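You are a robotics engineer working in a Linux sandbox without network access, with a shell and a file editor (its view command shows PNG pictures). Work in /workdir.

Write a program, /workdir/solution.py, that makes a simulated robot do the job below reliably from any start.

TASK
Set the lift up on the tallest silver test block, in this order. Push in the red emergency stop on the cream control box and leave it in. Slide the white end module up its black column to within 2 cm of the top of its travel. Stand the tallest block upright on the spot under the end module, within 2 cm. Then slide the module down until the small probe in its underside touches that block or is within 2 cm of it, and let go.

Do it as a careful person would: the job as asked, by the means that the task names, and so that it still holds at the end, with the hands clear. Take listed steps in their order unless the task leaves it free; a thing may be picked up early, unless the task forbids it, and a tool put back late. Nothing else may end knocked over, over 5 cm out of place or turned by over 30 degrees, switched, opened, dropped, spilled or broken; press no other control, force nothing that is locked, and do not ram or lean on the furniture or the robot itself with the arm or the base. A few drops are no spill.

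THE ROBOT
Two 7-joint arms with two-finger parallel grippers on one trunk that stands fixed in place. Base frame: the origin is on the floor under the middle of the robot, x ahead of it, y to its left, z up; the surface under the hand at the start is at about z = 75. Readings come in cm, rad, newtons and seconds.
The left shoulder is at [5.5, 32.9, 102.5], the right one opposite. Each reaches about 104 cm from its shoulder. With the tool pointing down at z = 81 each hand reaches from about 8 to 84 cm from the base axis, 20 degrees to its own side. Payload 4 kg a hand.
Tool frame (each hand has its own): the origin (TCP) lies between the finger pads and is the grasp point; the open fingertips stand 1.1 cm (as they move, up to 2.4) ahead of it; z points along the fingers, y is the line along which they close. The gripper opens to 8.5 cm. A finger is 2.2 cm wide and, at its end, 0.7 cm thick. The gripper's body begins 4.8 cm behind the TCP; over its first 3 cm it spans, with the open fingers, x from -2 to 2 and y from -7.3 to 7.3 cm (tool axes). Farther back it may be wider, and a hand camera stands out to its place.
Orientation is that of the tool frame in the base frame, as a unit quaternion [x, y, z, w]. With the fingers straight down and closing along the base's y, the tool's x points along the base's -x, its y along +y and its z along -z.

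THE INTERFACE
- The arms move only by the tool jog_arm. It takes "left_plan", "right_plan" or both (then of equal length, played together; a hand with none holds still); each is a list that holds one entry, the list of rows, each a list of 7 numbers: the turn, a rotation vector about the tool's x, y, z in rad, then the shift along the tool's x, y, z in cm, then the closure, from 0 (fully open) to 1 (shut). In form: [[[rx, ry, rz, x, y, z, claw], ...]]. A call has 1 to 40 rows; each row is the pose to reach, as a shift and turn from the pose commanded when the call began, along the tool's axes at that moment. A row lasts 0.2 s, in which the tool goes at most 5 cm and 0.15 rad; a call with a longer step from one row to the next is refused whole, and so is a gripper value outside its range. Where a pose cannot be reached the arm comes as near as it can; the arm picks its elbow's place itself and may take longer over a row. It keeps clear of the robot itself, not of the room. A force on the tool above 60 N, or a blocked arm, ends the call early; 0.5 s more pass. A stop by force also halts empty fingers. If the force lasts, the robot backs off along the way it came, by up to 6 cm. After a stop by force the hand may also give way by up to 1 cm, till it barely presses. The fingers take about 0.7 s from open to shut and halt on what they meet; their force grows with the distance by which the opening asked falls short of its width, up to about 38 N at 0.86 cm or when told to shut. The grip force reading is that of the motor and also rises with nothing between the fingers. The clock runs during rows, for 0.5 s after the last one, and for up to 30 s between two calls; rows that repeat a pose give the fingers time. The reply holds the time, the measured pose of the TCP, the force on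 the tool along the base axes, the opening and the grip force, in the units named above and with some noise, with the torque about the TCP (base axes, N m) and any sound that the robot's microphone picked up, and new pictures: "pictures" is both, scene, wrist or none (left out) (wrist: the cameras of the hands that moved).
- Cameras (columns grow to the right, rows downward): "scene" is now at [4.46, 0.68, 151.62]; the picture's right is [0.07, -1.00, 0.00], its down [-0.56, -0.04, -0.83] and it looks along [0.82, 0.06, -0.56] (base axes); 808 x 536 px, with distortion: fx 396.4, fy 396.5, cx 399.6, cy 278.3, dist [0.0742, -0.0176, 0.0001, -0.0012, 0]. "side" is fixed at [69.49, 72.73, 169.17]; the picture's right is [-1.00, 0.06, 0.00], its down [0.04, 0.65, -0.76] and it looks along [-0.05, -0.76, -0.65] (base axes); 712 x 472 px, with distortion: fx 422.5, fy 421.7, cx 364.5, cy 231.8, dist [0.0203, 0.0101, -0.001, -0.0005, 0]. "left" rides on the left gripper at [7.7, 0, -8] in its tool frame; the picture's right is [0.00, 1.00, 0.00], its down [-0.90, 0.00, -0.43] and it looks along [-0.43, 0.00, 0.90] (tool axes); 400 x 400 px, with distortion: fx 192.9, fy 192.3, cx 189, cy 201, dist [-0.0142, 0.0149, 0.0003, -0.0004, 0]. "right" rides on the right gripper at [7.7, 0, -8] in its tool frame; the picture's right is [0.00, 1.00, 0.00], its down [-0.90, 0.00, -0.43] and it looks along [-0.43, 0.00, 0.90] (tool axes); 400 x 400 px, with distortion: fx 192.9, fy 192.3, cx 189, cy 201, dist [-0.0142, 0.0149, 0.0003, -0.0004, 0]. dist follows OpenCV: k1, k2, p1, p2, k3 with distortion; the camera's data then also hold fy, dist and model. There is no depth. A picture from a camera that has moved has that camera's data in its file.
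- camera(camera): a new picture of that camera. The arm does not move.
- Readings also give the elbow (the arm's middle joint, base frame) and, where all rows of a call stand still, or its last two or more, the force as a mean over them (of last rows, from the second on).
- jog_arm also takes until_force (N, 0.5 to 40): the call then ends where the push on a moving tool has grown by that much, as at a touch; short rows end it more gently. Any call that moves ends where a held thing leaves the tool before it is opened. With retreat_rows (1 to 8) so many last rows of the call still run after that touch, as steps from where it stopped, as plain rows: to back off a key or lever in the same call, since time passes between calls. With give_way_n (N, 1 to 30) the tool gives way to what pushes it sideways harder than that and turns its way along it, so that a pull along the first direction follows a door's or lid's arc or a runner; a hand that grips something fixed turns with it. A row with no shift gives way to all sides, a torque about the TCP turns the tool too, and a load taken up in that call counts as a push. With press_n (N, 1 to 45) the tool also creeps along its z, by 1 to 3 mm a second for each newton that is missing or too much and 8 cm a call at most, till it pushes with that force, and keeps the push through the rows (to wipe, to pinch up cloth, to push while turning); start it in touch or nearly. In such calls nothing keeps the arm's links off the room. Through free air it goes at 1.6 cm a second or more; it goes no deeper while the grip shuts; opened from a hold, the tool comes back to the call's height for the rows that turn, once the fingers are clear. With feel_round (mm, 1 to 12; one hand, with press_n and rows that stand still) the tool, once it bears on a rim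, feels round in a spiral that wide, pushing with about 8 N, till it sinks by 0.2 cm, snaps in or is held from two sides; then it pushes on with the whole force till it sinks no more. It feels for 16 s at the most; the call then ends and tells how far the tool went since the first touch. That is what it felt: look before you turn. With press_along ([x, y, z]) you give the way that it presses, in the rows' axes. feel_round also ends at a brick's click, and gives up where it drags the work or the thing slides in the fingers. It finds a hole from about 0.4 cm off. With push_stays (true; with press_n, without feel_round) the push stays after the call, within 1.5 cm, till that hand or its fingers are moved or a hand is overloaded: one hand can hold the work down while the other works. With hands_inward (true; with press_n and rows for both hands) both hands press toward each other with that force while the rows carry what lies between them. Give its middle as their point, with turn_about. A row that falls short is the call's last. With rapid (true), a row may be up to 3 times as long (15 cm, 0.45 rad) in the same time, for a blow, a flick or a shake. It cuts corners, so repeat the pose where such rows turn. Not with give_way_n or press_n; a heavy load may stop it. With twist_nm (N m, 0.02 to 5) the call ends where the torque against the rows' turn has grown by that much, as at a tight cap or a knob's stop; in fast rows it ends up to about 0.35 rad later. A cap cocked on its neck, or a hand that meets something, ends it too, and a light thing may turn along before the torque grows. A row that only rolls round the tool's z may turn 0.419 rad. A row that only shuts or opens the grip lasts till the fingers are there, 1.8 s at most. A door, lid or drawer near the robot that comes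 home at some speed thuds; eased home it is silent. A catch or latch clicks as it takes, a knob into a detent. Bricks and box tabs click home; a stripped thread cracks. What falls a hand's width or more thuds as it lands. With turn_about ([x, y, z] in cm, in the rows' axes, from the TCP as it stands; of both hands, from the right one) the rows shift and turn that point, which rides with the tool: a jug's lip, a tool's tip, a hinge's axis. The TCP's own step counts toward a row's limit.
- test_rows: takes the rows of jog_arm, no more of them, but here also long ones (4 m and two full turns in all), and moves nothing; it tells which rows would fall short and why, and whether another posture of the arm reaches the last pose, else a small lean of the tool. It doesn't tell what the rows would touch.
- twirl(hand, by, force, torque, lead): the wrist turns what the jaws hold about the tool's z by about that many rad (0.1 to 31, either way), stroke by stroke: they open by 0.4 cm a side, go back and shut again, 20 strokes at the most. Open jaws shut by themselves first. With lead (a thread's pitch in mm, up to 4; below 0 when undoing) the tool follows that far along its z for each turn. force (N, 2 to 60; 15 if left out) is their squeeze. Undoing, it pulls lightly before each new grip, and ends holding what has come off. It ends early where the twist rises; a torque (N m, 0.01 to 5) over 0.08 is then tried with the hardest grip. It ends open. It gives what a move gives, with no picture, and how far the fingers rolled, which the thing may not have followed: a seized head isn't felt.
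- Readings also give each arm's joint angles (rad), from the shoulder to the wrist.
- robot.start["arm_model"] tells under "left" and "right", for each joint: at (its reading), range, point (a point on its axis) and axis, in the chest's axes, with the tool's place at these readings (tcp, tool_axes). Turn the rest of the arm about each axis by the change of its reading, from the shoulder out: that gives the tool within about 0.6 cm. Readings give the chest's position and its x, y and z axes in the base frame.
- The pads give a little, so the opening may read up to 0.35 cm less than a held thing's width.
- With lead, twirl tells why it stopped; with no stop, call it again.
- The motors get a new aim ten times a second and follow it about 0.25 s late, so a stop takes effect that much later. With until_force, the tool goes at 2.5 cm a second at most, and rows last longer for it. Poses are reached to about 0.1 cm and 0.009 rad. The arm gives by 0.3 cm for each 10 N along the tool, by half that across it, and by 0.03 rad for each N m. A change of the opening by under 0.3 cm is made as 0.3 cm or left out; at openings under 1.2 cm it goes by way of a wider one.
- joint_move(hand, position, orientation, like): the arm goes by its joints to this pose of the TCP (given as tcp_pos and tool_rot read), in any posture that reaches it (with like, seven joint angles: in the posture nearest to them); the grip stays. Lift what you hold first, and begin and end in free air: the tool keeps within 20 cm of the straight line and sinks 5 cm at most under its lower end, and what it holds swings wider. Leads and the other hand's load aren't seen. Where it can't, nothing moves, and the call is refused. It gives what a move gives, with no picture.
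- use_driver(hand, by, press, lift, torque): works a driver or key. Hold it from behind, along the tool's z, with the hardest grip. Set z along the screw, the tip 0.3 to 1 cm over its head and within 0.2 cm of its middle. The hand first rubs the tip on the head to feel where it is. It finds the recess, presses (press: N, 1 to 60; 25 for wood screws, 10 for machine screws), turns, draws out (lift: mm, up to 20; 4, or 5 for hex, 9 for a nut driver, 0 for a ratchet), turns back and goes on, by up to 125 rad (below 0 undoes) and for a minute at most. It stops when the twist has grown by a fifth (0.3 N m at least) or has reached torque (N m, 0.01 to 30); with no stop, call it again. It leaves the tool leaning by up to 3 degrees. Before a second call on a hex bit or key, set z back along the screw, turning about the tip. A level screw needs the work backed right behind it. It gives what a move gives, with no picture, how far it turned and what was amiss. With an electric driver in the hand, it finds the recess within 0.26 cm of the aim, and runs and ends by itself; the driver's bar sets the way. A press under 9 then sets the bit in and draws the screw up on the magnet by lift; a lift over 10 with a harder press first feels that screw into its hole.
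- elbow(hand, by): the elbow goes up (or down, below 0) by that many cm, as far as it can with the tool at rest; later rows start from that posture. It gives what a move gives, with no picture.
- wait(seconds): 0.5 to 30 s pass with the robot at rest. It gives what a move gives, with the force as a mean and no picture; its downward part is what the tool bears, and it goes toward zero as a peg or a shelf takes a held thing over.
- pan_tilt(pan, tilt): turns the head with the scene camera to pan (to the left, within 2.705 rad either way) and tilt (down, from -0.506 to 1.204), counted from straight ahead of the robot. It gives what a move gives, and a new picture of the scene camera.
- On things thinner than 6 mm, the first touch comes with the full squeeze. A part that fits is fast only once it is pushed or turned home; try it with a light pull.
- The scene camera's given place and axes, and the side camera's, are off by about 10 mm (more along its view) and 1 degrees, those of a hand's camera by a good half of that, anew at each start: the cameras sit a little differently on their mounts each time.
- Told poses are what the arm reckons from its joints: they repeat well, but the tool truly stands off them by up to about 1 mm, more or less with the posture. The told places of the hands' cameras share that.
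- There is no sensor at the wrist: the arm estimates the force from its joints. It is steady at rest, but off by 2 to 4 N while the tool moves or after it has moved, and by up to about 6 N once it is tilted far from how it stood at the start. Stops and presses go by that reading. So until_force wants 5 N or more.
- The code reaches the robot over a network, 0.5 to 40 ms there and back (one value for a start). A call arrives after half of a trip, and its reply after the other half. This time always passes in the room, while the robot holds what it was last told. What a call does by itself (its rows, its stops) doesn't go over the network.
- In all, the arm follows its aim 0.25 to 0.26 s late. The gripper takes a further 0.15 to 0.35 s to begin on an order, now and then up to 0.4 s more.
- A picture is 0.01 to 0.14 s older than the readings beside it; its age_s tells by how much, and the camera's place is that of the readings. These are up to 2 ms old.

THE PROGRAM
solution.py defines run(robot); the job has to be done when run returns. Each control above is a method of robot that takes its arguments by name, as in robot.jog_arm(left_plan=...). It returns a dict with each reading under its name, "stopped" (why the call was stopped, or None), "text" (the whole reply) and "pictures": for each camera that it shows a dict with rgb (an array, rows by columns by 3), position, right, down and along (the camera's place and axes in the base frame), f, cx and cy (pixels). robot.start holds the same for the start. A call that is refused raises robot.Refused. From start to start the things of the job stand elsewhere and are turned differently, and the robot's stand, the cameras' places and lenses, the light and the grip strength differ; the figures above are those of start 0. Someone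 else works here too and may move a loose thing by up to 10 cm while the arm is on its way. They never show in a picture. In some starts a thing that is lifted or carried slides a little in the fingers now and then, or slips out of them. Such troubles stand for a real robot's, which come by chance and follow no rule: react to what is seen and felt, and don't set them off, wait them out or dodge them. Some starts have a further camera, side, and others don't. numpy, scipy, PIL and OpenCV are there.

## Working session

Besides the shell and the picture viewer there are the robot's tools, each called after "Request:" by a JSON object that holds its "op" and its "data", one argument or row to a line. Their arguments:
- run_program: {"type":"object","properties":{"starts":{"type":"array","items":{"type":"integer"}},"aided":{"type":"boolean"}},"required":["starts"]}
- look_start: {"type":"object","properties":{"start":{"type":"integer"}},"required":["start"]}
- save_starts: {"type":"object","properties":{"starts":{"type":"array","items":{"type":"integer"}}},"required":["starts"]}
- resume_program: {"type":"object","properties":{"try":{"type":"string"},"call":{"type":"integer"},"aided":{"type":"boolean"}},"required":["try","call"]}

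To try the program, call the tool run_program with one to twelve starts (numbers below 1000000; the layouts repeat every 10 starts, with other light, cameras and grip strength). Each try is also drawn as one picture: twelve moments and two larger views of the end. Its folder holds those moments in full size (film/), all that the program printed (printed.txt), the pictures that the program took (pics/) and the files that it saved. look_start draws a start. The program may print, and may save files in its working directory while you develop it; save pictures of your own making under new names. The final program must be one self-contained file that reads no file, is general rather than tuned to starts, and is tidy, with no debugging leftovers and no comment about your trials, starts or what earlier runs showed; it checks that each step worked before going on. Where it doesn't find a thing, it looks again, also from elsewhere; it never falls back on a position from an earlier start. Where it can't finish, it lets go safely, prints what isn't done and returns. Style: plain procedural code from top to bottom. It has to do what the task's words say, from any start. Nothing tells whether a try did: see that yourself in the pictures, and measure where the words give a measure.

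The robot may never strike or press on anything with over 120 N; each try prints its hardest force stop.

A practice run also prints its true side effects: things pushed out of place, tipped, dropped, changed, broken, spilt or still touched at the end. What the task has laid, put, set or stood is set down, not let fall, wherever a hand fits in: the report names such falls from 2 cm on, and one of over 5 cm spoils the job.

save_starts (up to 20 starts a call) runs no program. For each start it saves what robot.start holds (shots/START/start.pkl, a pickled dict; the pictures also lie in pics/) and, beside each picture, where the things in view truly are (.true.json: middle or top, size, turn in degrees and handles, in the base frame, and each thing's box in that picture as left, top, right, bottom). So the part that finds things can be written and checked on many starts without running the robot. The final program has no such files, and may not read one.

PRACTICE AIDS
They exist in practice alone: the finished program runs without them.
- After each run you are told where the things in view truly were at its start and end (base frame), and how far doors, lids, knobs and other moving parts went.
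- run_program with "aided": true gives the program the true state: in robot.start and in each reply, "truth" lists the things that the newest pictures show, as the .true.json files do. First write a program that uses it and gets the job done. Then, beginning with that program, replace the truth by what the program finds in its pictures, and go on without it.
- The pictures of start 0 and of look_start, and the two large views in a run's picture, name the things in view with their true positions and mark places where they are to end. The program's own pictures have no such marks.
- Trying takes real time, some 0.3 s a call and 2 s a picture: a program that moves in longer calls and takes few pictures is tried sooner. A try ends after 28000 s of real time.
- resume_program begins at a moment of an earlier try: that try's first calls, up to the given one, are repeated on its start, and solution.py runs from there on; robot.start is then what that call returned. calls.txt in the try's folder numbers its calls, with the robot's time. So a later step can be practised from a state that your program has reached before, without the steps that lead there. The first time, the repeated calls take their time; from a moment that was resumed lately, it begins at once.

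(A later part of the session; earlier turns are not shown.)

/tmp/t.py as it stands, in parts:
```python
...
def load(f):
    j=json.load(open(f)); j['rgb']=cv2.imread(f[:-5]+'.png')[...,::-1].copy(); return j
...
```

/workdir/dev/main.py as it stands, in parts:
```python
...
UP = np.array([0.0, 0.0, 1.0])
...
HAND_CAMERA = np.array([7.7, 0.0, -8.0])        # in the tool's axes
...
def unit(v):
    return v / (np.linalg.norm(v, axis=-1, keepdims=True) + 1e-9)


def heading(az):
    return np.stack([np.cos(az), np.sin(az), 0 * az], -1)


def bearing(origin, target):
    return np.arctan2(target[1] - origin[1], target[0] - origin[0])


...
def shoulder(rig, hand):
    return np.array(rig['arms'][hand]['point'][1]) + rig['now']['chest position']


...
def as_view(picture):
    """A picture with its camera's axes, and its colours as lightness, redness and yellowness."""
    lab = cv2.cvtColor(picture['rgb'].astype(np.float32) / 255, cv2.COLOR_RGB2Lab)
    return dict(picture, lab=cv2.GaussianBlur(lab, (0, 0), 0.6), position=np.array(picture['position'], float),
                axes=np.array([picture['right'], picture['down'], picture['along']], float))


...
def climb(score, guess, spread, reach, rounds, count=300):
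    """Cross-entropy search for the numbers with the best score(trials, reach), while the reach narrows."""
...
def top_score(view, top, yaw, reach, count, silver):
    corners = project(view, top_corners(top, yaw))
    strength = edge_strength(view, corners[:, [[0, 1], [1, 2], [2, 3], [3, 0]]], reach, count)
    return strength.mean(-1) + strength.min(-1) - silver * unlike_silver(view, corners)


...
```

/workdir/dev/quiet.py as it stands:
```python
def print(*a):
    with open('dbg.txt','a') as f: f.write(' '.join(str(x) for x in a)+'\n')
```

Request:
{"op": "run_program", "data": {
  "starts": [2000,3141,4272,5303,6434,7565,8696,9727,10858,11989]
}}

```text
start 2000: the program ran to its end; ended at 212 s after 99 calls; force stops 0; side effects: none; picture: runs/028_start2000/film.png
truly, at the start (base frame, cm): emergency stop middle [70.1, 30.3, 81.5], slid to 0.0 (shut 0.0, open 0.7); end module middle [111.2, -8.1, 95.1], slid to 2.0 (shut 0.0, open 28.0); tall test block middle [66.8, -2.1, 80.5], turned -7.0 degrees; spot under the end module top [94.8, -6.5, 75.0], turned -90.0 degrees; network plug tab middle [33.4, -35.9, 77.0], turned to -0.0 degrees (shut 0.0, open 14.0); network plug middle [33.4, -35.8, 76.2], turned -174.0 degrees; laptop lid middle [36.5, -55.9, 78.5], turned to -0.0 degrees (shut -1.0, open 135.0); short test block middle [55.0, 50.0, 78.7], turned -93.0 degrees; speed dial middle [64.2, 29.7, 80.4], turned to 70.0 degrees (shut 0.0, open 70.0); down button middle [63.8, 37.3, 79.8], slid to -0.0 (shut 0.0, open 0.3); probe button middle [64.1, 34.0, 79.8], slid to -0.0 (shut 0.0, open 0.3); laptop middle [36.9, -55.8, 76.8], turned -84.0 degrees; usb stick middle [51.4, 18.3, 75.4], turned -20.0 degrees; power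 switch middle [64.2, 41.8, 79.8], turned to 20.0 degrees (shut 0.0, open 20.0); up button middle [66.6, 37.6, 79.8], slid to -0.0 (shut 0.0, open 0.3); cycle button middle [67.0, 34.3, 79.8], slid to -0.0 (shut 0.0, open 0.3)
truly, at the end (base frame, cm): emergency stop middle [70.1, 30.3, 80.8], slid to 0.7 (shut 0.0, open 0.7); end module middle [111.2, -8.1, 98.0], slid to 4.98 (shut 0.0, open 28.0); tall test block middle [94.9, -6.3, 80.5], turned 17.0 degrees; spot under the end module top [94.8, -6.5, 75.0], turned -90.0 degrees; laptop lid middle [36.5, -55.9, 78.5], turned to -0.0 degrees (shut -1.0, open 135.0); short test block middle [55.0, 50.0, 78.7], turned -93.0 degrees; laptop middle [36.9, -55.8, 76.8], turned -84.0 degrees; middle test block middle [63.0, 51.5, 79.5], turned -88.0 degrees; power switch middle [64.2, 41.8, 79.8], turned to 20.0 degrees (shut 0.0, open 20.0); down button middle [63.8, 37.3, 79.8], slid to -0.0 (shut 0.0, open 0.3); network plug middle [33.4, -35.8, 76.2], turned -174.0 degrees; up button middle [66.6, 37.6, 79.8], slid to -0.0 (shut 0.0, open 0.3); probe button middle [64.1, 34.0, 79.8], slid to -0.0 (shut 0.0, open 0.3); cycle button middle [67.0, 34.3, 79.8], slid to -0.0 (shut 0.0, open 0.3); speed dial middle [64.2, 29.7, 80.4], turned to 70.0 degrees (shut 0.0, open 70.0)
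truly, parts that move: emergency stop slides from 0 (shut) to 7 (open) mm: 0 at the start, 0 to 7 on the way, 7 at the end; end module slides from 0 (shut) to 280 (open) mm: 20 at the start, 20 to 280 on the way, 49.8 at the end; network plug tab turns from 0 (shut) to 14 (open) degrees: -0 at the start, -0 to -0 on the way, -0 at the end; laptop lid turns from -1 (shut) to 135 (open) degrees: -0 at the start, -0 to -0 on the way, -0 at the end; speed dial turns from 0 (shut) to 70 (open) degrees: 70 at the start, 70 to 70 on the way, 70 at the end; down button slides from 0 (shut) to 3 (open) mm: -0 at the start, -0 to -0 on the way, -0 at the end; probe button slides from 0 (shut) to 3 (open) mm: -0 at the start, -0 to -0 on the way, -0 at the end; power switch turns from 0 (shut) to 20 (open) degrees: 20 at the start, 20 to 20 on the way, 20 at the end
Done: the block stands 0.1 cm off the spot, and the probe is 0.7 cm over it.

start 3141: the program ran to its end; ended at 202 s after 98 calls; force stops 0; side effects: none; picture: runs/028_start3141/film.png
truly, at the start (base frame, cm): emergency stop middle [70.1, 25.3, 81.5], slid to 0.0 (shut 0.0, open 0.7); end module middle [111.2, -13.1, 95.1], slid to 2.0 (shut 0.0, open 28.0); tall test block middle [63.4, -10.6, 80.5], turned -5.0 degrees; spot under the end module top [94.8, -11.5, 75.0], turned -90.0 degrees; network plug tab middle [33.4, -40.9, 77.0], turned to -0.0 degrees (shut 0.0, open 14.0); network plug middle [33.4, -40.8, 76.2], turned -174.0 degrees; short test block middle [55.0, 45.0, 78.7], turned -93.0 degrees; down button middle [63.8, 32.3, 79.8], slid to -0.0 (shut 0.0, open 0.3); power switch middle [64.2, 36.8, 79.8], turned to 20.0 degrees (shut 0.0, open 20.0); probe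 button middle [64.1, 29.0, 79.8], slid to -0.0 (shut 0.0, open 0.3); speed dial middle [64.2, 24.7, 80.4], turned to 70.0 degrees (shut 0.0, open 70.0); laptop lid middle [36.5, -60.9, 78.5], turned to -0.0 degrees (shut -1.0, open 135.0); middle test block middle [63.0, 46.5, 79.5], turned -88.0 degrees; up button middle [66.6, 32.6, 79.8], slid to -0.0 (shut 0.0, open 0.3); cycle button middle [67.0, 29.3, 79.8], slid to -0.0 (shut 0.0, open 0.3)
truly, at the end (base frame, cm): emergency stop middle [70.1, 25.3, 80.8], slid to 0.7 (shut 0.0, open 0.7); end module middle [111.2, -13.1, 98.1], slid to 5.01 (shut 0.0, open 28.0); tall test block middle [94.8, -11.4, 80.5], turned 14.0 degrees; spot under the end module top [94.8, -11.5, 75.0], turned -90.0 degrees; short test block middle [55.0, 45.0, 78.7], turned -93.0 degrees; laptop lid middle [36.5, -60.9, 78.5], turned to -0.0 degrees (shut -1.0, open 135.0); middle test block middle [63.0, 46.5, 79.5], turned -88.0 degrees; laptop middle [36.9, -60.8, 76.8], turned -84.0 degrees; network plug middle [33.4, -40.8, 76.2], turned -174.0 degrees; power switch middle [64.2, 36.8, 79.8], turned to 20.0 degrees (shut 0.0, open 20.0); down button middle [63.8, 32.3, 79.8], slid to -0.0 (shut 0.0, open 0.3); up button middle [66.6, 32.6, 79.8], slid to -0.0 (shut 0.0, open 0.3)
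truly, parts that move: emergency stop slides from 0 (shut) to 7 (open) mm: 0 at the start, 0 to 7 on the way, 7 at the end; end module slides from 0 (shut) to 280 (open) mm: 20 at the start, 20 to 280 on the way, 50.1 at the end; network plug tab turns from 0 (shut) to 14 (open) degrees: -0 at the start, -0 to -0 on the way, -0 at the end; down button slides from 0 (shut) to 3 (open) mm: -0 at the start, -0 to -0 on the way, -0 at the end; power switch turns from 0 (shut) to 20 (open) degrees: 20 at the start, 20 to 20 on the way, 20 at the end; probe button slides from 0 (shut) to 3 (open) mm: -0 at the start, -0 to -0 on the way, -0 at the end; speed dial turns from 0 (shut) to 70 (open) degrees: 70 at the start, 70 to 70 on the way, 70 at the end; laptop lid turns from -1 (shut) to 135 (open) degrees: -0 at the start, -0 to -0 on the way, -0 at the end
Done: the block stands 0.1 cm off the spot, and the probe is 0.7 cm over it.

start 4272: the program ran to its end; ended at 221 s after 112 calls; force stops 0; side effects: none; picture: runs/028_start4272/film.png
truly, at the start (base frame, cm): emergency stop middle [70.1, 25.3, 81.5], slid to 0.0 (shut 0.0, open 0.7); end module middle [111.2, -13.1, 95.1], slid to 2.0 (shut 0.0, open 28.0); tall test block middle [52.2, 5.2, 80.5], turned -3.0 degrees; spot under the end module top [94.8, -11.5, 75.0], turned -90.0 degrees; network plug middle [33.4, -40.8, 76.2], turned -174.0 degrees; short test block middle [55.0, 45.0, 78.7], turned -93.0 degrees; down button middle [63.8, 32.3, 79.8], slid to -0.0 (shut 0.0, open 0.3); power switch middle [64.2, 36.8, 79.8], turned to 20.0 degrees (shut 0.0, open 20.0); probe button middle [64.1, 29.0, 79.8], slid to -0.0 (shut 0.0, open 0.3); speed dial middle [64.2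, 24.7, 80.4], turned to 70.0 degrees (shut 0.0, open 70.0); laptop lid middle [36.5, -60.9, 78.5], turned to -0.0 degrees (shut -1.0, open 135.0); middle test block middle [63.0, 46.5, 79.5], turned -88.0 degrees; up button middle [66.6, 32.6, 79.8], slid to -0.0 (shut 0.0, open 0.3); cycle button middle [67.0, 29.3, 79.8], slid to -0.0 (shut 0.0, open 0.3); usb stick middle [51.4, 13.3, 75.4], turned -20.0 degrees
truly, at the end (base frame, cm): emergency stop middle [70.1, 25.3, 80.8], slid to 0.7 (shut 0.0, open 0.7); end module middle [111.2, -13.1, 98.2], slid to 5.1 (shut 0.0, open 28.0); tall test block middle [95.0, -11.3, 80.5], turned 14.0 degrees; spot under the end module top [94.8, -11.5, 75.0], turned -90.0 degrees; short test block middle [55.0, 45.0, 78.7], turned -93.0 degrees; laptop lid middle [36.5, -60.9, 78.5], turned to -0.0 degrees (shut -1.0, open 135.0); middle test block middle [63.0, 46.5, 79.5], turned -88.0 degrees; laptop middle [36.9, -60.8, 76.8], turned -84.0 degrees; network plug tab middle [33.4, -40.9, 77.0], turned to -0.0 degrees (shut 0.0, open 14.0); network plug middle [33.4, -40.8, 76.2], turned -174.0 degrees; power switch middle [64.2, 36.8, 79.8], turned to 20.0 degrees (shut 0.0, open 20.0); down button middle [63.8, 32.3, 79.8], slid to -0.0 (shut 0.0, open 0.3); up button middle [66.6, 32.6, 79.8], slid to -0.0 (shut 0.0, open 0.3)
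truly, parts that move: emergency stop slides from 0 (shut) to 7 (open) mm: 0 at the start, 0 to 7 on the way, 7 at the end; end module slides from 0 (shut) to 280 (open) mm: 20 at the start, 20 to 280 on the way, 51 at the end; down button slides from 0 (shut) to 3 (open) mm: -0 at the start, -0 to -0 on the way, -0 at the end; power switch turns from 0 (shut) to 20 (open) degrees: 20 at the start, 20 to 20 on the way, 20 at the end; probe button slides from 0 (shut) to 3 (open) mm: -0 at the start, -0 to -0 on the way, -0 at the end; speed dial turns from 0 (shut) to 70 (open) degrees: 70 at the start, 70 to 70 on the way, 70 at the end; laptop lid turns from -1 (shut) to 135 (open) degrees: -0 at the start, -0 to -0 on the way, -0 at the end; up button slides from 0 (shut) to 3 (open) mm: -0 at the start, -0 to -0 on the way, -0 at the end
Done: the block stands 0.1 cm off the spot, and the probe is 0.9 cm over it.

start 5303: the program ran to its end; ended at 224 s after 112 calls; force stops 0; side effects: none; picture: runs/028_start5303/film.png
truly, at the start (base frame, cm): emergency stop middle [70.1, 25.3, 81.5], slid to 0.0 (shut 0.0, open 0.7); end module middle [111.2, -13.1, 95.1], slid to 2.0 (shut 0.0, open 28.0); tall test block middle [65.6, -12.4, 80.5], turned -134.0 degrees; spot under the end module top [94.8, -11.5, 75.0], turned -90.0 degrees; network plug middle [33.4, -40.8, 76.2], turned -174.0 degrees; short test block middle [55.0, 45.0, 78.7], turned -93.0 degrees; down button middle [63.8, 32.3, 79.8], slid to -0.0 (shut 0.0, open 0.3); power switch middle [64.2, 36.8, 79.8], turned to 20.0 degrees (shut 0.0, open 20.0); probe button middle [64.1, 29.0, 79.8], slid to -0.0 (shut 0.0, open 0.3); speed dial middle [64.2, 24.7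, 80.4], turned to 70.0 degrees (shut 0.0, open 70.0); laptop lid middle [36.5, -60.9, 78.5], turned to -0.0 degrees (shut -1.0, open 135.0); middle test block middle [63.0, 46.5, 79.5], turned -88.0 degrees; up button middle [66.6, 32.6, 79.8], slid to -0.0 (shut 0.0, open 0.3); cycle button middle [67.0, 29.3, 79.8], slid to -0.0 (shut 0.0, open 0.3); usb stick middle [51.4, 13.3, 75.4], turned -20.0 degrees
truly, at the end (base frame, cm): emergency stop middle [70.1, 25.3, 80.8], slid to 0.7 (shut 0.0, open 0.7); end module middle [111.2, -13.1, 97.9], slid to 4.84 (shut 0.0, open 28.0); tall test block middle [95.0, -11.4, 80.5], turned -166.0 degrees; spot under the end module top [94.8, -11.5, 75.0], turned -90.0 degrees; short test block middle [55.0, 45.0, 78.7], turned -93.0 degrees; laptop lid middle [36.5, -60.9, 78.5], turned to -0.0 degrees (shut -1.0, open 135.0); middle test block middle [63.0, 46.5, 79.5], turned -88.0 degrees; laptop middle [36.9, -60.8, 76.8], turned -84.0 degrees; network plug middle [33.4, -40.8, 76.2], turned -174.0 degrees; power switch middle [64.2, 36.8, 79.8], turned to 20.0 degrees (shut 0.0, open 20.0); down button middle [63.8, 32.3, 79.8], slid to -0.0 (shut 0.0, open 0.3); up button middle [66.6, 32.6, 79.8], slid to -0.0 (shut 0.0, open 0.3)
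truly, parts that move: emergency stop slides from 0 (shut) to 7 (open) mm: 0 at the start, 0 to 7 on the way, 7 at the end; end module slides from 0 (shut) to 280 (open) mm: 20 at the start, 20 to 280 on the way, 48.4 at the end; down button slides from 0 (shut) to 3 (open) mm: -0 at the start, -0 to -0 on the way, -0 at the end; power switch turns from 0 (shut) to 20 (open) degrees: 20 at the start, 20 to 20 on the way, 20 at the end; probe button slides from 0 (shut) to 3 (open) mm: -0 at the start, -0 to -0 on the way, -0 at the end; speed dial turns from 0 (shut) to 70 (open) degrees: 70 at the start, 70 to 70 on the way, 70 at the end; laptop lid turns from -1 (shut) to 135 (open) degrees: -0 at the start, -0 to -0 on the way, -0 at the end; up button slides from 0 (shut) to 3 (open) mm: -0 at the start, -0 to -0 on the way, -0 at the end
Done: the block stands 0.2 cm off the spot, and the probe is 0.8 cm over it.

start 6434: the program ran to its end; ended at 204 s after 97 calls; force stops 0; side effects: none; picture: runs/028_start6434/film.png
truly, at the start (base frame, cm): emergency stop middle [70.1, 20.3, 81.5], slid to 0.0 (shut 0.0, open 0.7); end module middle [111.2, -18.1, 95.1], slid to 2.0 (shut 0.0, open 28.0); tall test block middle [51.2, -14.3, 80.5], turned -123.0 degrees; spot under the end module top [94.8, -16.5, 75.0], turned -90.0 degrees; network plug tab middle [33.4, -45.9, 77.0], turned to -0.0 degrees (shut 0.0, open 14.0); network plug middle [33.4, -45.8, 76.2], turned -174.0 degrees; short test block middle [55.0, 40.0, 78.7], turned -93.0 degrees; power switch middle [64.2, 31.8, 79.8], turned to 20.0 degrees (shut 0.0, open 20.0); down button middle [63.8, 27.3, 79.8], slid to -0.0 (shut 0.0, open 0.3); middle test block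 middle [63.0, 41.5, 79.5], turned -88.0 degrees; probe button middle [64.1, 24.0, 79.8], slid to -0.0 (shut 0.0, open 0.3); speed dial middle [64.2, 19.7, 80.4], turned to 70.0 degrees (shut 0.0, open 70.0); up button middle [66.6, 27.6, 79.8], slid to -0.0 (shut 0.0, open 0.3)
truly, at the end (base frame, cm): emergency stop middle [70.1, 20.3, 80.8], slid to 0.7 (shut 0.0, open 0.7); end module middle [111.2, -18.1, 97.9], slid to 4.86 (shut 0.0, open 28.0); tall test block middle [95.0, -16.6, 80.5], turned -169.0 degrees; spot under the end module top [94.8, -16.5, 75.0], turned -90.0 degrees; short test block middle [55.0, 40.0, 78.7], turned -93.0 degrees; laptop lid middle [36.5, -65.9, 78.5], turned to -0.0 degrees (shut -1.0, open 135.0); network plug middle [33.4, -45.8, 76.2], turned -174.0 degrees; middle test block middle [63.0, 41.5, 79.5], turned -88.0 degrees; laptop middle [36.9, -65.8, 76.8], turned -84.0 degrees; power switch middle [64.2, 31.8, 79.8], turned to 20.0 degrees (shut 0.0, open 20.0)
truly, parts that move: emergency stop slides from 0 (shut) to 7 (open) mm: 0 at the start, 0 to 7 on the way, 7 at the end; end module slides from 0 (shut) to 280 (open) mm: 20 at the start, 20 to 280 on the way, 48.6 at the end; network plug tab turns from 0 (shut) to 14 (open) degrees: -0 at the start, -0 to -0 on the way, -0 at the end; power switch turns from 0 (shut) to 20 (open) degrees: 20 at the start, 20 to 20 on the way, 20 at the end; down button slides from 0 (shut) to 3 (open) mm: -0 at the start, -0 to -0 on the way, -0 at the end; probe button slides from 0 (shut) to 3 (open) mm: -0 at the start, -0 to -0 on the way, -0 at the end; speed dial turns from 0 (shut) to 70 (open) degrees: 70 at the start, 70 to 70 on the way, 70 at the end; up button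 slides from 0 (shut) to 3 (open) mm: -0 at the start, -0 to -0 on the way, -0 at the end
Done: the block stands 0.1 cm off the spot, and the probe is 0.8 cm over it.

start 7565: the program ran to its end; ended at 206 s after 102 calls; force stops 0; side effects: none; picture: runs/028_start7565/film.png
truly, at the start (base frame, cm): emergency stop middle [70.1, 30.3, 81.5], slid to 0.0 (shut 0.0, open 0.7); end module middle [111.2, -8.1, 95.1], slid to 2.0 (shut 0.0, open 28.0); tall test block middle [64.1, 8.5, 80.5], turned -170.0 degrees; spot under the end module top [94.8, -6.5, 75.0], turned -90.0 degrees; network plug tab middle [33.4, -35.9, 77.0], turned to -0.0 degrees (shut 0.0, open 14.0); network plug middle [33.4, -35.8, 76.2], turned -174.0 degrees; laptop lid middle [36.5, -55.9, 78.5], turned to -0.0 degrees (shut -1.0, open 135.0); short test block middle [55.0, 50.0, 78.7], turned -93.0 degrees; speed dial middle [64.2, 29.7, 80.4], turned to 70.0 degrees (shut 0.0, open 70.0); down button middle [63.8, 37.3, 79.8], slid to -0.0 (shut 0.0, open 0.3); probe button middle [64.1, 34.0, 79.8], slid to -0.0 (shut 0.0, open 0.3); laptop middle [36.9, -55.8, 76.8], turned -84.0 degrees; usb stick middle [51.4, 18.3, 75.4], turned -20.0 degrees; power switch middle [64.2, 41.8, 79.8], turned to 20.0 degrees (shut 0.0, open 20.0); up button middle [66.6, 37.6, 79.8], slid to -0.0 (shut 0.0, open 0.3); cycle button middle [67.0, 34.3, 79.8], slid to -0.0 (shut 0.0, open 0.3)
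truly, at the end (base frame, cm): emergency stop middle [70.1, 30.3, 80.8], slid to 0.7 (shut 0.0, open 0.7); end module middle [111.2, -8.1, 97.8], slid to 4.7 (shut 0.0, open 28.0); tall test block middle [95.0, -6.5, 80.5], turned -163.0 degrees; spot under the end module top [94.8, -6.5, 75.0], turned -90.0 degrees; short test block middle [55.0, 50.0, 78.7], turned -93.0 degrees; laptop lid middle [36.5, -55.9, 78.5], turned to -0.0 degrees (shut -1.0, open 135.0); laptop middle [36.9, -55.8, 76.8], turned -84.0 degrees; middle test block middle [63.0, 51.5, 79.5], turned -88.0 degrees; power switch middle [64.2, 41.8, 79.8], turned to 20.0 degrees (shut 0.0, open 20.0); down button middle [63.8, 37.3, 79.8], slid to -0.0 (shut 0.0, open 0.3); network plug middle [33.4, -35.8, 76.2], turned -174.0 degrees; up button middle [66.6, 37.6, 79.8], slid to -0.0 (shut 0.0, open 0.3); probe button middle [64.1, 34.0, 79.8], slid to -0.0 (shut 0.0, open 0.3); cycle button middle [67.0, 34.3, 79.8], slid to -0.0 (shut 0.0, open 0.3); speed dial middle [64.2, 29.7, 80.4], turned to 70.0 degrees (shut 0.0, open 70.0)
truly, parts that move: emergency stop slides from 0 (shut) to 7 (open) mm: 0 at the start, 0 to 7 on the way, 7 at the end; end module slides from 0 (shut) to 280 (open) mm: 20 at the start, 20 to 280 on the way, 47 at the end; network plug tab turns from 0 (shut) to 14 (open) degrees: -0 at the start, -0 to -0 on the way, -0 at the end; laptop lid turns from -1 (shut) to 135 (open) degrees: -0 at the start, -0 to -0 on the way, -0 at the end; speed dial turns from 0 (shut) to 70 (open) degrees: 70 at the start, 70 to 70 on the way, 70 at the end; down button slides from 0 (shut) to 3 (open) mm: -0 at the start, -0 to -0 on the way, -0 at the end; probe button slides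 from 0 (shut) to 3 (open) mm: -0 at the start, -0 to -0 on the way, -0 at the end; power switch turns from 0 (shut) to 20 (open) degrees: 20 at the start, 20 to 20 on the way, 20 at the end
Done: the block stands 0.2 cm off the spot, and the probe is 0.6 cm over it.

start 8696: the program ran to its end; ended at 204 s after 97 calls; force stops 0; side effects: none; picture: runs/028_start8696/film.png
truly, at the start (base frame, cm): emergency stop middle [70.1, 20.3, 81.5], slid to 0.0 (shut 0.0, open 0.7); end module middle [111.2, -18.1, 95.1], slid to 2.0 (shut 0.0, open 28.0); tall test block middle [64.8, -5.0, 80.5], turned -36.0 degrees; spot under the end module top [94.8, -16.5, 75.0], turned -90.0 degrees; network plug tab middle [33.4, -45.9, 77.0], turned to -0.0 degrees (shut 0.0, open 14.0); network plug middle [33.4, -45.8, 76.2], turned -174.0 degrees; short test block middle [55.0, 40.0, 78.7], turned -93.0 degrees; power switch middle [64.2, 31.8, 79.8], turned to 20.0 degrees (shut 0.0, open 20.0); down button middle [63.8, 27.3, 79.8], slid to -0.0 (shut 0.0, open 0.3); middle test block middle [63.0, 41.5, 79.5], turned -88.0 degrees; probe button middle [64.1, 24.0, 79.8], slid to -0.0 (shut 0.0, open 0.3); speed dial middle [64.2, 19.7, 80.4], turned to 70.0 degrees (shut 0.0, open 70.0); up button middle [66.6, 27.6, 79.8], slid to -0.0 (shut 0.0, open 0.3)
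truly, at the end (base frame, cm): emergency stop middle [70.1, 20.3, 80.8], slid to 0.7 (shut 0.0, open 0.7); end module middle [111.2, -18.1, 97.9], slid to 4.8 (shut 0.0, open 28.0); tall test block middle [94.8, -16.3, 80.5], turned -79.0 degrees; spot under the end module top [94.8, -16.5, 75.0], turned -90.0 degrees; short test block middle [55.0, 40.0, 78.7], turned -93.0 degrees; laptop lid middle [36.5, -65.9, 78.5], turned to -0.0 degrees (shut -1.0, open 135.0); network plug tab middle [33.4, -45.9, 77.0], turned to -0.0 degrees (shut 0.0, open 14.0); network plug middle [33.4, -45.8, 76.2], turned -174.0 degrees; middle test block middle [63.0, 41.5, 79.5], turned -88.0 degrees; laptop middle [36.9, -65.8, 76.8], turned -84.0 degrees; power switch middle [64.2, 31.8, 79.8], turned to 20.0 degrees (shut 0.0, open 20.0)
truly, parts that move: emergency stop slides from 0 (shut) to 7 (open) mm: 0 at the start, 0 to 7 on the way, 7 at the end; end module slides from 0 (shut) to 280 (open) mm: 20 at the start, 20 to 280 on the way, 48 at the end; network plug tab turns from 0 (shut) to 14 (open) degrees: -0 at the start, -0 to -0 on the way, -0 at the end; power switch turns from 0 (shut) to 20 (open) degrees: 20 at the start, 20 to 20 on the way, 20 at the end; down button slides from 0 (shut) to 3 (open) mm: -0 at the start, -0 to -0 on the way, -0 at the end; probe button slides from 0 (shut) to 3 (open) mm: -0 at the start, -0 to -0 on the way, -0 at the end; speed dial turns from 0 (shut) to 70 (open) degrees: 70 at the start, 70 to 70 on the way, 70 at the end; up button slides from 0 (shut) to 3 (open) mm: -0 at the start, -0 to -0 on the way, -0 at the end
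Done: the block stands 0.1 cm off the spot, and the probe is 0.7 cm over it.

start 9727: the program ran to its end; ended at 196 s after 97 calls; force stops 0; side effects: none; picture: runs/028_start9727/film.png
truly, at the start (base frame, cm): emergency stop middle [70.1, 30.3, 81.5], slid to 0.0 (shut 0.0, open 0.7); end module middle [111.2, -8.1, 95.1], slid to 2.0 (shut 0.0, open 28.0); tall test block middle [64.2, -5.2, 80.5], turned -72.0 degrees; spot under the end module top [94.8, -6.5, 75.0], turned -90.0 degrees; network plug tab middle [33.4, -35.9, 77.0], turned to -0.0 degrees (shut 0.0, open 14.0); network plug middle [33.4, -35.8, 76.2], turned -174.0 degrees; laptop lid middle [36.5, -55.9, 78.5], turned to -0.0 degrees (shut -1.0, open 135.0); short test block middle [55.0, 50.0, 78.7], turned -93.0 degrees; speed dial middle [64.2, 29.7, 80.4], turned to 70.0 degrees (shut 0.0, open 70.0); down button middle [63.8, 37.3, 79.8], slid to -0.0 (shut 0.0, open 0.3); probe button middle [64.1, 34.0, 79.8], slid to -0.0 (shut 0.0, open 0.3); laptop middle [36.9, -55.8, 76.8], turned -84.0 degrees; usb stick middle [51.4, 18.3, 75.4], turned -20.0 degrees; power switch middle [64.2, 41.8, 79.8], turned to 20.0 degrees (shut 0.0, open 20.0); up button middle [66.6, 37.6, 79.8], slid to -0.0 (shut 0.0, open 0.3); cycle button middle [67.0, 34.3, 79.8], slid to -0.0 (shut 0.0, open 0.3)
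truly, at the end (base frame, cm): emergency stop middle [70.1, 30.3, 80.8], slid to 0.7 (shut 0.0, open 0.7); end module middle [111.2, -8.1, 98.0], slid to 4.92 (shut 0.0, open 28.0); tall test block middle [94.9, -6.3, 80.5], turned -74.0 degrees; spot under the end module top [94.8, -6.5, 75.0], turned -90.0 degrees; short test block middle [55.0, 50.0, 78.7], turned -93.0 degrees; laptop lid middle [36.5, -55.9, 78.5], turned to -0.0 degrees (shut -1.0, open 135.0); laptop middle [36.9, -55.8, 76.8], turned -84.0 degrees; middle test block middle [63.0, 51.5, 79.5], turned -88.0 degrees; power switch middle [64.2, 41.8, 79.8], turned to 20.0 degrees (shut 0.0, open 20.0); down button middle [63.8, 37.3, 79.8], slid to -0.0 (shut 0.0, open 0.3); network plug middle [33.4, -35.8, 76.2], turned -174.0 degrees; up button middle [66.6, 37.6, 79.8], slid to -0.0 (shut 0.0, open 0.3); probe button middle [64.1, 34.0, 79.8], slid to -0.0 (shut 0.0, open 0.3); cycle button middle [67.0, 34.3, 79.8], slid to -0.0 (shut 0.0, open 0.3); speed dial middle [64.2, 29.7, 80.4], turned to 70.0 degrees (shut 0.0, open 70.0)
truly, parts that move: emergency stop slides from 0 (shut) to 7 (open) mm: 0 at the start, 0 to 7 on the way, 7 at the end; end module slides from 0 (shut) to 280 (open) mm: 20 at the start, 20 to 280 on the way, 49.2 at the end; network plug tab turns from 0 (shut) to 14 (open) degrees: -0 at the start, -0 to -0 on the way, -0 at the end; laptop lid turns from -1 (shut) to 135 (open) degrees: -0 at the start, -0 to -0 on the way, -0 at the end; speed dial turns from 0 (shut) to 70 (open) degrees: 70 at the start, 70 to 70 on the way, 70 at the end; down button slides from 0 (shut) to 3 (open) mm: -0 at the start, -0 to -0 on the way, -0 at the end; probe button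 slides from 0 (shut) to 3 (open) mm: -0 at the start, -0 to -0 on the way, -0 at the end; power switch turns from 0 (shut) to 20 (open) degrees: 20 at the start, 20 to 20 on the way, 20 at the end
Done: the block stands 0.1 cm off the spot, and the probe is 0.7 cm over it.

start 10858: the program ran to its end; ended at 198 s after 98 calls; force stops 0; side effects: none; picture: runs/028_start10858/film.png
truly, at the start (base frame, cm): emergency stop middle [70.1, 20.3, 81.5], slid to 0.0 (shut 0.0, open 0.7); end module middle [111.2, -18.1, 95.1], slid to 2.0 (shut 0.0, open 28.0); tall test block middle [51.2, 0.8, 80.5], turned 95.0 degrees; spot under the end module top [94.8, -16.5, 75.0], turned -90.0 degrees; network plug middle [33.4, -45.8, 76.2], turned -174.0 degrees; short test block middle [55.0, 40.0, 78.7], turned -93.0 degrees; power switch middle [64.2, 31.8, 79.8], turned to 20.0 degrees (shut 0.0, open 20.0); down button middle [63.8, 27.3, 79.8], slid to -0.0 (shut 0.0, open 0.3); middle test block middle [63.0, 41.5, 79.5], turned -88.0 degrees; probe button middle [64.1, 24.0, 79.8], slid to -0.0 (shut 0.0, open 0.3); speed dial middle [64.2, 19.7, 80.4], turned to 70.0 degrees (shut 0.0, open 70.0); up button middle [66.6, 27.6, 79.8], slid to -0.0 (shut 0.0, open 0.3)
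truly, at the end (base frame, cm): emergency stop middle [70.1, 20.3, 80.8], slid to 0.7 (shut 0.0, open 0.7); end module middle [111.2, -18.1, 97.9], slid to 4.8 (shut 0.0, open 28.0); tall test block middle [94.9, -16.4, 80.5], turned 101.0 degrees; spot under the end module top [94.8, -16.5, 75.0], turned -90.0 degrees; short test block middle [55.0, 40.0, 78.7], turned -93.0 degrees; laptop lid middle [36.5, -65.9, 78.5], turned to -0.0 degrees (shut -1.0, open 135.0); network plug middle [33.4, -45.8, 76.2], turned -174.0 degrees; middle test block middle [63.0, 41.5, 79.5], turned -88.0 degrees; laptop middle [36.9, -65.8, 76.8], turned -84.0 degrees; power switch middle [64.2, 31.8, 79.8], turned to 20.0 degrees (shut 0.0, open 20.0)
truly, parts that move: emergency stop slides from 0 (shut) to 7 (open) mm: 0 at the start, 0 to 7 on the way, 7 at the end; end module slides from 0 (shut) to 280 (open) mm: 20 at the start, 20 to 280 on the way, 48 at the end; power switch turns from 0 (shut) to 20 (open) degrees: 20 at the start, 20 to 20 on the way, 20 at the end; down button slides from 0 (shut) to 3 (open) mm: -0 at the start, -0 to -0 on the way, -0 at the end; probe button slides from 0 (shut) to 3 (open) mm: -0 at the start, -0 to -0 on the way, -0 at the end; speed dial turns from 0 (shut) to 70 (open) degrees: 70 at the start, 70 to 70 on the way, 70 at the end; up button slides from 0 (shut) to 3 (open) mm: -0 at the start, -0 to -0 on the way, -0 at the end; laptop lid turns from -1 (shut) to 135 (open) degrees: -0 at the start, -0 to -0 on the way, -0 at the end
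Done: the block stands 0.1 cm off the spot, and the probe is 0.7 cm over it.

start 11989: the program ran to its end; ended at 214 s after 105 calls; force stops 0; side effects: none; picture: runs/028_start11989/film.png
truly, at the start (base frame, cm): emergency stop middle [70.1, 25.3, 81.5], slid to 0.0 (shut 0.0, open 0.7); end module middle [111.2, -13.1, 95.1], slid to 2.0 (shut 0.0, open 28.0); tall test block middle [62.5, -2.4, 80.5], turned 180.0 degrees; spot under the end module top [94.8, -11.5, 75.0], turned -90.0 degrees; network plug tab middle [33.4, -40.9, 77.0], turned to -0.0 degrees (shut 0.0, open 14.0); network plug middle [33.4, -40.8, 76.2], turned -174.0 degrees; short test block middle [55.0, 45.0, 78.7], turned -93.0 degrees; down button middle [63.8, 32.3, 79.8], slid to -0.0 (shut 0.0, open 0.3); power switch middle [64.2, 36.8, 79.8], turned to 20.0 degrees (shut 0.0, open 20.0); probe button middle [64.1, 29.0, 79.8], slid to -0.0 (shut 0.0, open 0.3); speed dial middle [64.2, 24.7, 80.4], turned to 70.0 degrees (shut 0.0, open 70.0); laptop lid middle [36.5, -60.9, 78.5], turned to -0.0 degrees (shut -1.0, open 135.0); middle test block middle [63.0, 46.5, 79.5], turned -88.0 degrees; up button middle [66.6, 32.6, 79.8], slid to -0.0 (shut 0.0, open 0.3); cycle button middle [67.0, 29.3, 79.8], slid to -0.0 (shut 0.0, open 0.3)
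truly, at the end (base frame, cm): emergency stop middle [70.1, 25.3, 80.8], slid to 0.7 (shut 0.0, open 0.7); end module middle [111.2, -13.1, 98.2], slid to 5.16 (shut 0.0, open 28.0); tall test block middle [94.9, -11.4, 80.5], turned -166.0 degrees; spot under the end module top [94.8, -11.5, 75.0], turned -90.0 degrees; short test block middle [55.0, 45.0, 78.7], turned -93.0 degrees; laptop lid middle [36.5, -60.9, 78.5], turned to -0.0 degrees (shut -1.0, open 135.0); middle test block middle [63.0, 46.5, 79.5], turned -88.0 degrees; laptop middle [36.9, -60.8, 76.8], turned -84.0 degrees; network plug middle [33.4, -40.8, 76.2], turned -174.0 degrees; power switch middle [64.2, 36.8, 79.8], turned to 20.0 degrees (shut 0.0, open 20.0); down button middle [63.8, 32.3, 79.8], slid to -0.0 (shut 0.0, open 0.3); up button middle [66.6, 32.6, 79.8], slid to -0.0 (shut 0.0, open 0.3)
truly, parts that move: emergency stop slides from 0 (shut) to 7 (open) mm: 0 at the start, 0 to 7 on the way, 7 at the end; end module slides from 0 (shut) to 280 (open) mm: 20 at the start, 20 to 280 on the way, 51.6 at the end; network plug tab turns from 0 (shut) to 14 (open) degrees: -0 at the start, -0 to -0 on the way, -0 at the end; down button slides from 0 (shut) to 3 (open) mm: -0 at the start, -0 to -0 on the way, -0 at the end; power switch turns from 0 (shut) to 20 (open) degrees: 20 at the start, 20 to 20 on the way, 20 at the end; probe button slides from 0 (shut) to 3 (open) mm: -0 at the start, -0 to -0 on the way, -0 at the end; speed dial turns from 0 (shut) to 70 (open) degrees: 70 at the start, 70 to 70 on the way, 70 at the end; laptop lid turns from -1 (shut) to 135 (open) degrees: -0 at the start, -0 to -0 on the way, -0 at the end
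Done: the block stands 0.1 cm off the spot, and the probe is 1.0 cm over it.
```

```bash
cd /workdir && for d in runs/028_*; do echo "$d: $(awk '{c=$4; if(c=="jog_arm")printf "j"; else if(c=="joint_move")printf "S"; else if(c=="camera")printf "c"; else if(c=="pan_tilt")printf "H"; else printf "?"}' $d/calls.txt)"; done
```

```text
runs/028_start10858: SSHScjcSjjcjjjcjjSHScScjjjjjjjjjjjjjjjjjjjjjjjjjcjSHHScjcScjcSScjcjjjcjjcjcjcjcjjjcjScjjjjjjjcjScS
runs/028_start11989: SSHScjcSjjcjjjcjjSHScScjjjjjjjjjjjjjjjjjjjjjjjjjjcjSHHScjcSScjcSScjcSScjcjjjcjjcjcjcjjjjcjScjjjjjjjcjScS
runs/028_start2000: SSHScjcSjjcjjjcjjSHScScjjjjjjjjjjjjjjjjjjjjjjjjjjjjcjSHHScjcSScjcSScjcjjjcjjcjcjjjjcjScjjjjjjjcjScS
runs/028_start3141: SSHScjcSjjcjjjcjjSHScScjjjjjjjjjjjjjjjjjjjjjjjjjjcjSHHScjcSScjcSScjcjjjcjjcjcjcjjjcjScjjjjjjjcjScS
runs/028_start4272: SSHScjcSjjcjjjcjjSHScScjjjjjjjjjjjjjjjjjjjjjjjjjjcjSHHScjcScjcSScjcjjjcjjcjjcjScjcjjjcjjcjcjcjjjcjScjjjjjjjcjScS
runs/028_start5303: SSHScjcSjjcjjjcjjSHScScjjjjjjjjjjjjjjjjjjjjjjjjjjjjcjSHHScjcSScjcScjcjjjcjjcjjcjScjcjjjcjjcjcjjjcjScjjjjjjjcjScS
runs/028_start6434: SSHScjcSjjcjjjcjjSHScScjjjjjjjjjjjjjjjjjjjjjjjjjjcjSHHScjcSScjcScjcjjjcjjcjcjcjjjcjScjjjjjjjcjScS
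runs/028_start7565: SSHScjcSjjcjjjcjjSHScScjjjjjjjjjjjjjjjjjjjjjjjjjjjjjjjcjSHHScjcScjcSScjcjjjcjjcjcjcjjjcjScjjjjjjjcjScS
runs/028_start8696: SSHScjcSjjcjjjcjjSHScScjjjjjjjjjjjjjjjjjjjjjjjjjjcjSHHScjcSScjcScjcjjjcjjcjcjcjjjcjScjjjjjjjcjScS
runs/028_start9727: SSHScjcSjjcjjjcjjSHScScjjjjjjjjjjjjjjjjjjjjjjjjjjcjSHHScjcSScjcScjcjjjcjjcjcjcjjjcjScjjjjjjjcjScS
```

View /workdir/runs/028_start5303/film.png

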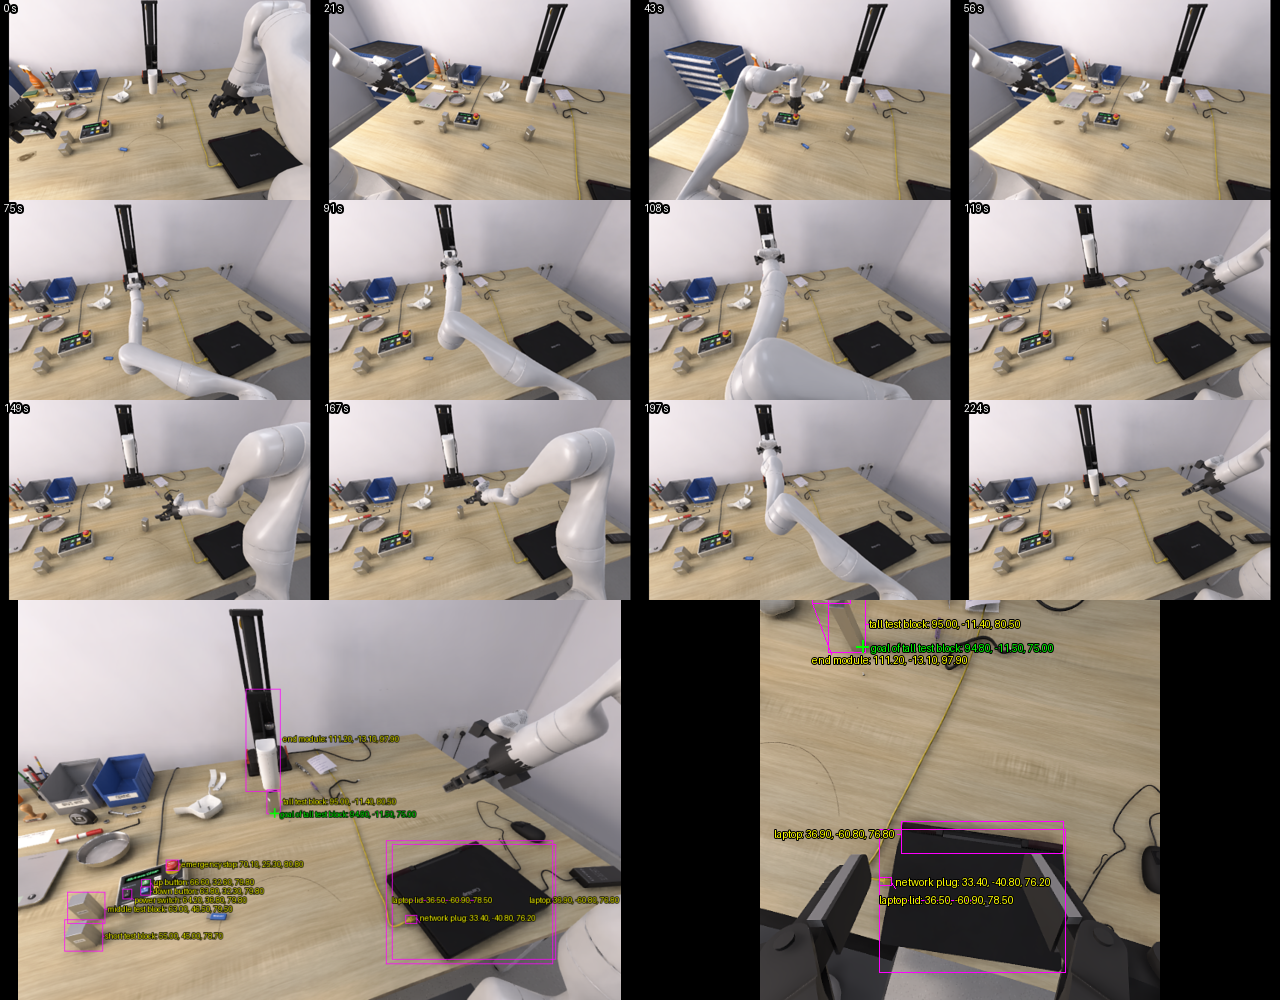

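```bash
cd /workdir && python3 - <<'EOF'
import glob,json,cv2,numpy as np,sys
sys.path.insert(0,'dev')
from main import *
rows=[]
for d in ('runs/028_start4272','runs/028_start5303'):
    P=[(f,json.load(open(f))) for f in sorted(glob.glob(d+'/pics/*_right.json')) if 'true' not in f]
    P=[(f,j) for f,j in P if abs(j['along'][2]+.825)<.02]
    ims=[]
    for f,j in P[1:5]:
        im=cv2.imread(f[:-5]+'.png'); print(f,np.round(j['position'],1))
        cv2.putText(im,d[-4:]+' '+f.split('/')[-1][:3],(5,20),0,.6,(0,0,255),2); ims.append(im)
    rows.append(np.hstack(ims))
    # slide of the top between the two held pictures
    tops=[]
    for f,j in P[2:4]:
        v=as_view(dict(j,rgb=cv2.imread(f[:-5]+'.png')[...,::-1].copy()))
        A=v['axes']; y=A[0]; z=unit(0.9*A[2]-0.43*A[1]); x=np.cross(y,z); R=np.column_stack([x,y,z]); grip=v['position']-R@HAND_CAMERA
        az=bearing(np.zeros(2),z); axes=np.array([heading(az),heading(az+np.pi/2),UP])
        sc=lambda t,r: top_score(v,grip+t@axes,np.full(len(t),az),r,7,0.4)
        g=np.mgrid[-3:2.5:0.12,-0.9:0.91:0.15,0:5:0.15].reshape(3,-1).T
        b,fit=climb(sc,g[sc(g,5).argmax()],[.1,.1,.15],5,8,200); print('  top from grip',b.round(2),'fit',round(fit,2),'z',(grip+b@axes)[2].round(2))
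cv2.imwrite('dev/regrip.png',np.vstack(rows))
EOF
```

```text
runs/028_start4272/pics/084_right.json [42.8  6.  96.5]
runs/028_start4272/pics/089_right.json [49.4  5.4 92.9]
runs/028_start4272/pics/092_right.json [60.   0.9 94.8]
runs/028_start4272/pics/095_right.json [53.1  0.7 98.5]
  top from grip [-0.12 -0.01  3.4 ] fit 3.46 z 85.6
  top from grip [-1.2   0.02  1.4 ] fit 3.36 z 85.54
runs/028_start5303/pics/088_right.json [ 58.7 -19.4  97.2]
runs/028_start5303/pics/092_right.json [ 63.6 -14.4  92.8]
runs/028_start5303/pics/096_right.json [ 77.7 -13.2  94.7]
runs/028_start5303/pics/099_right.json [ 71.6 -16.7  98.4]
  top from grip [-1.03  0.15  4.01] fit 3.12 z 86.15
  top from grip [-1.83  0.09  2.18] fit 2.95 z 86.18
```

View /workdir/dev/regrip.png

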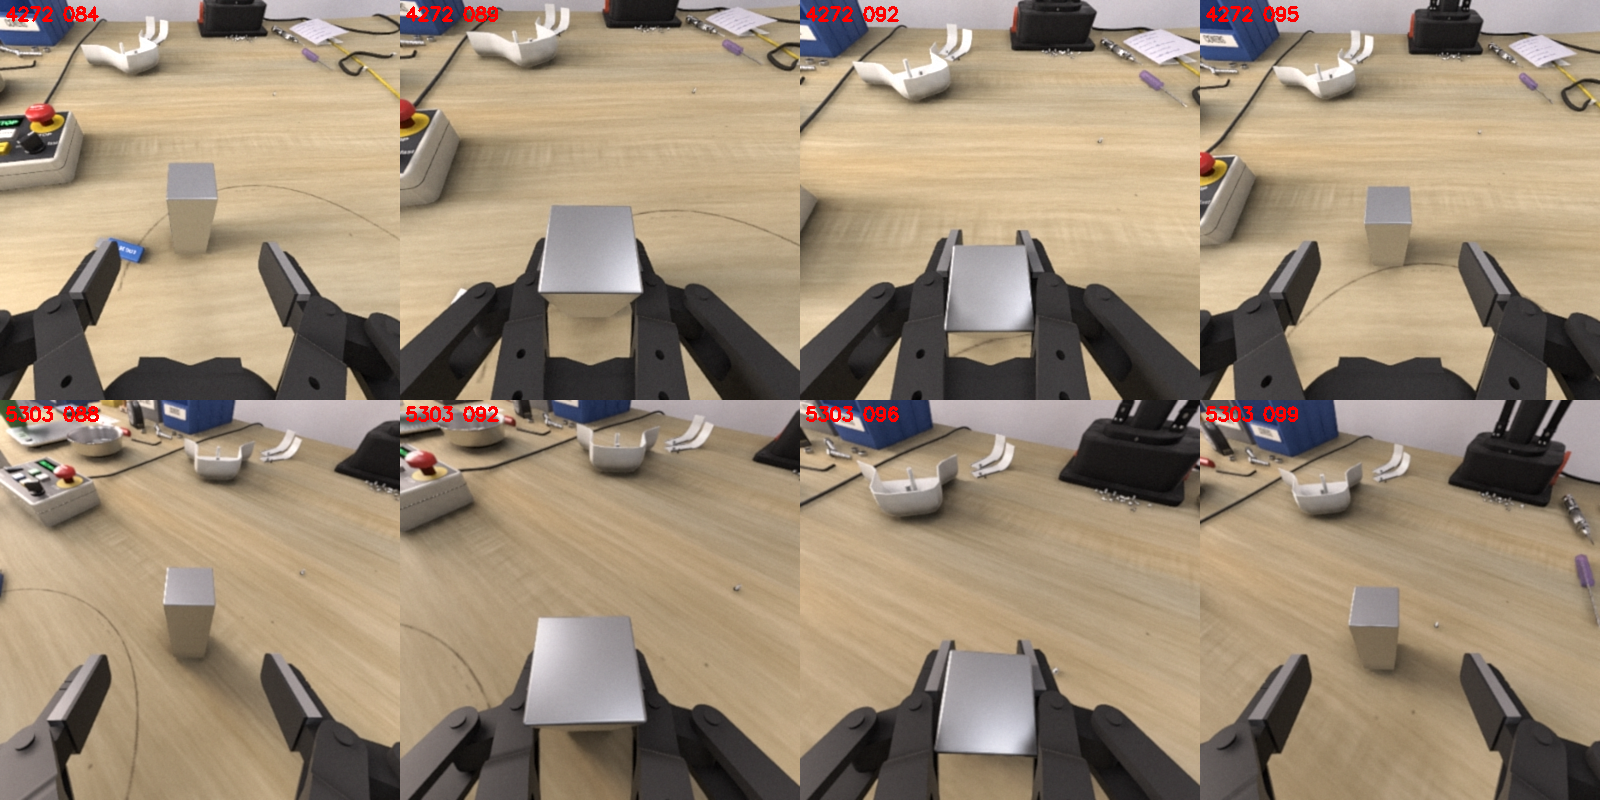

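```bash
cd /workdir && cmp solution.py dev/main.py && echo "solution.py is the clean build that was tried" && grep -c "open(\|truth\|dbg\|imread" solution.py
```

```text
solution.py is the clean build that was tried
0
```

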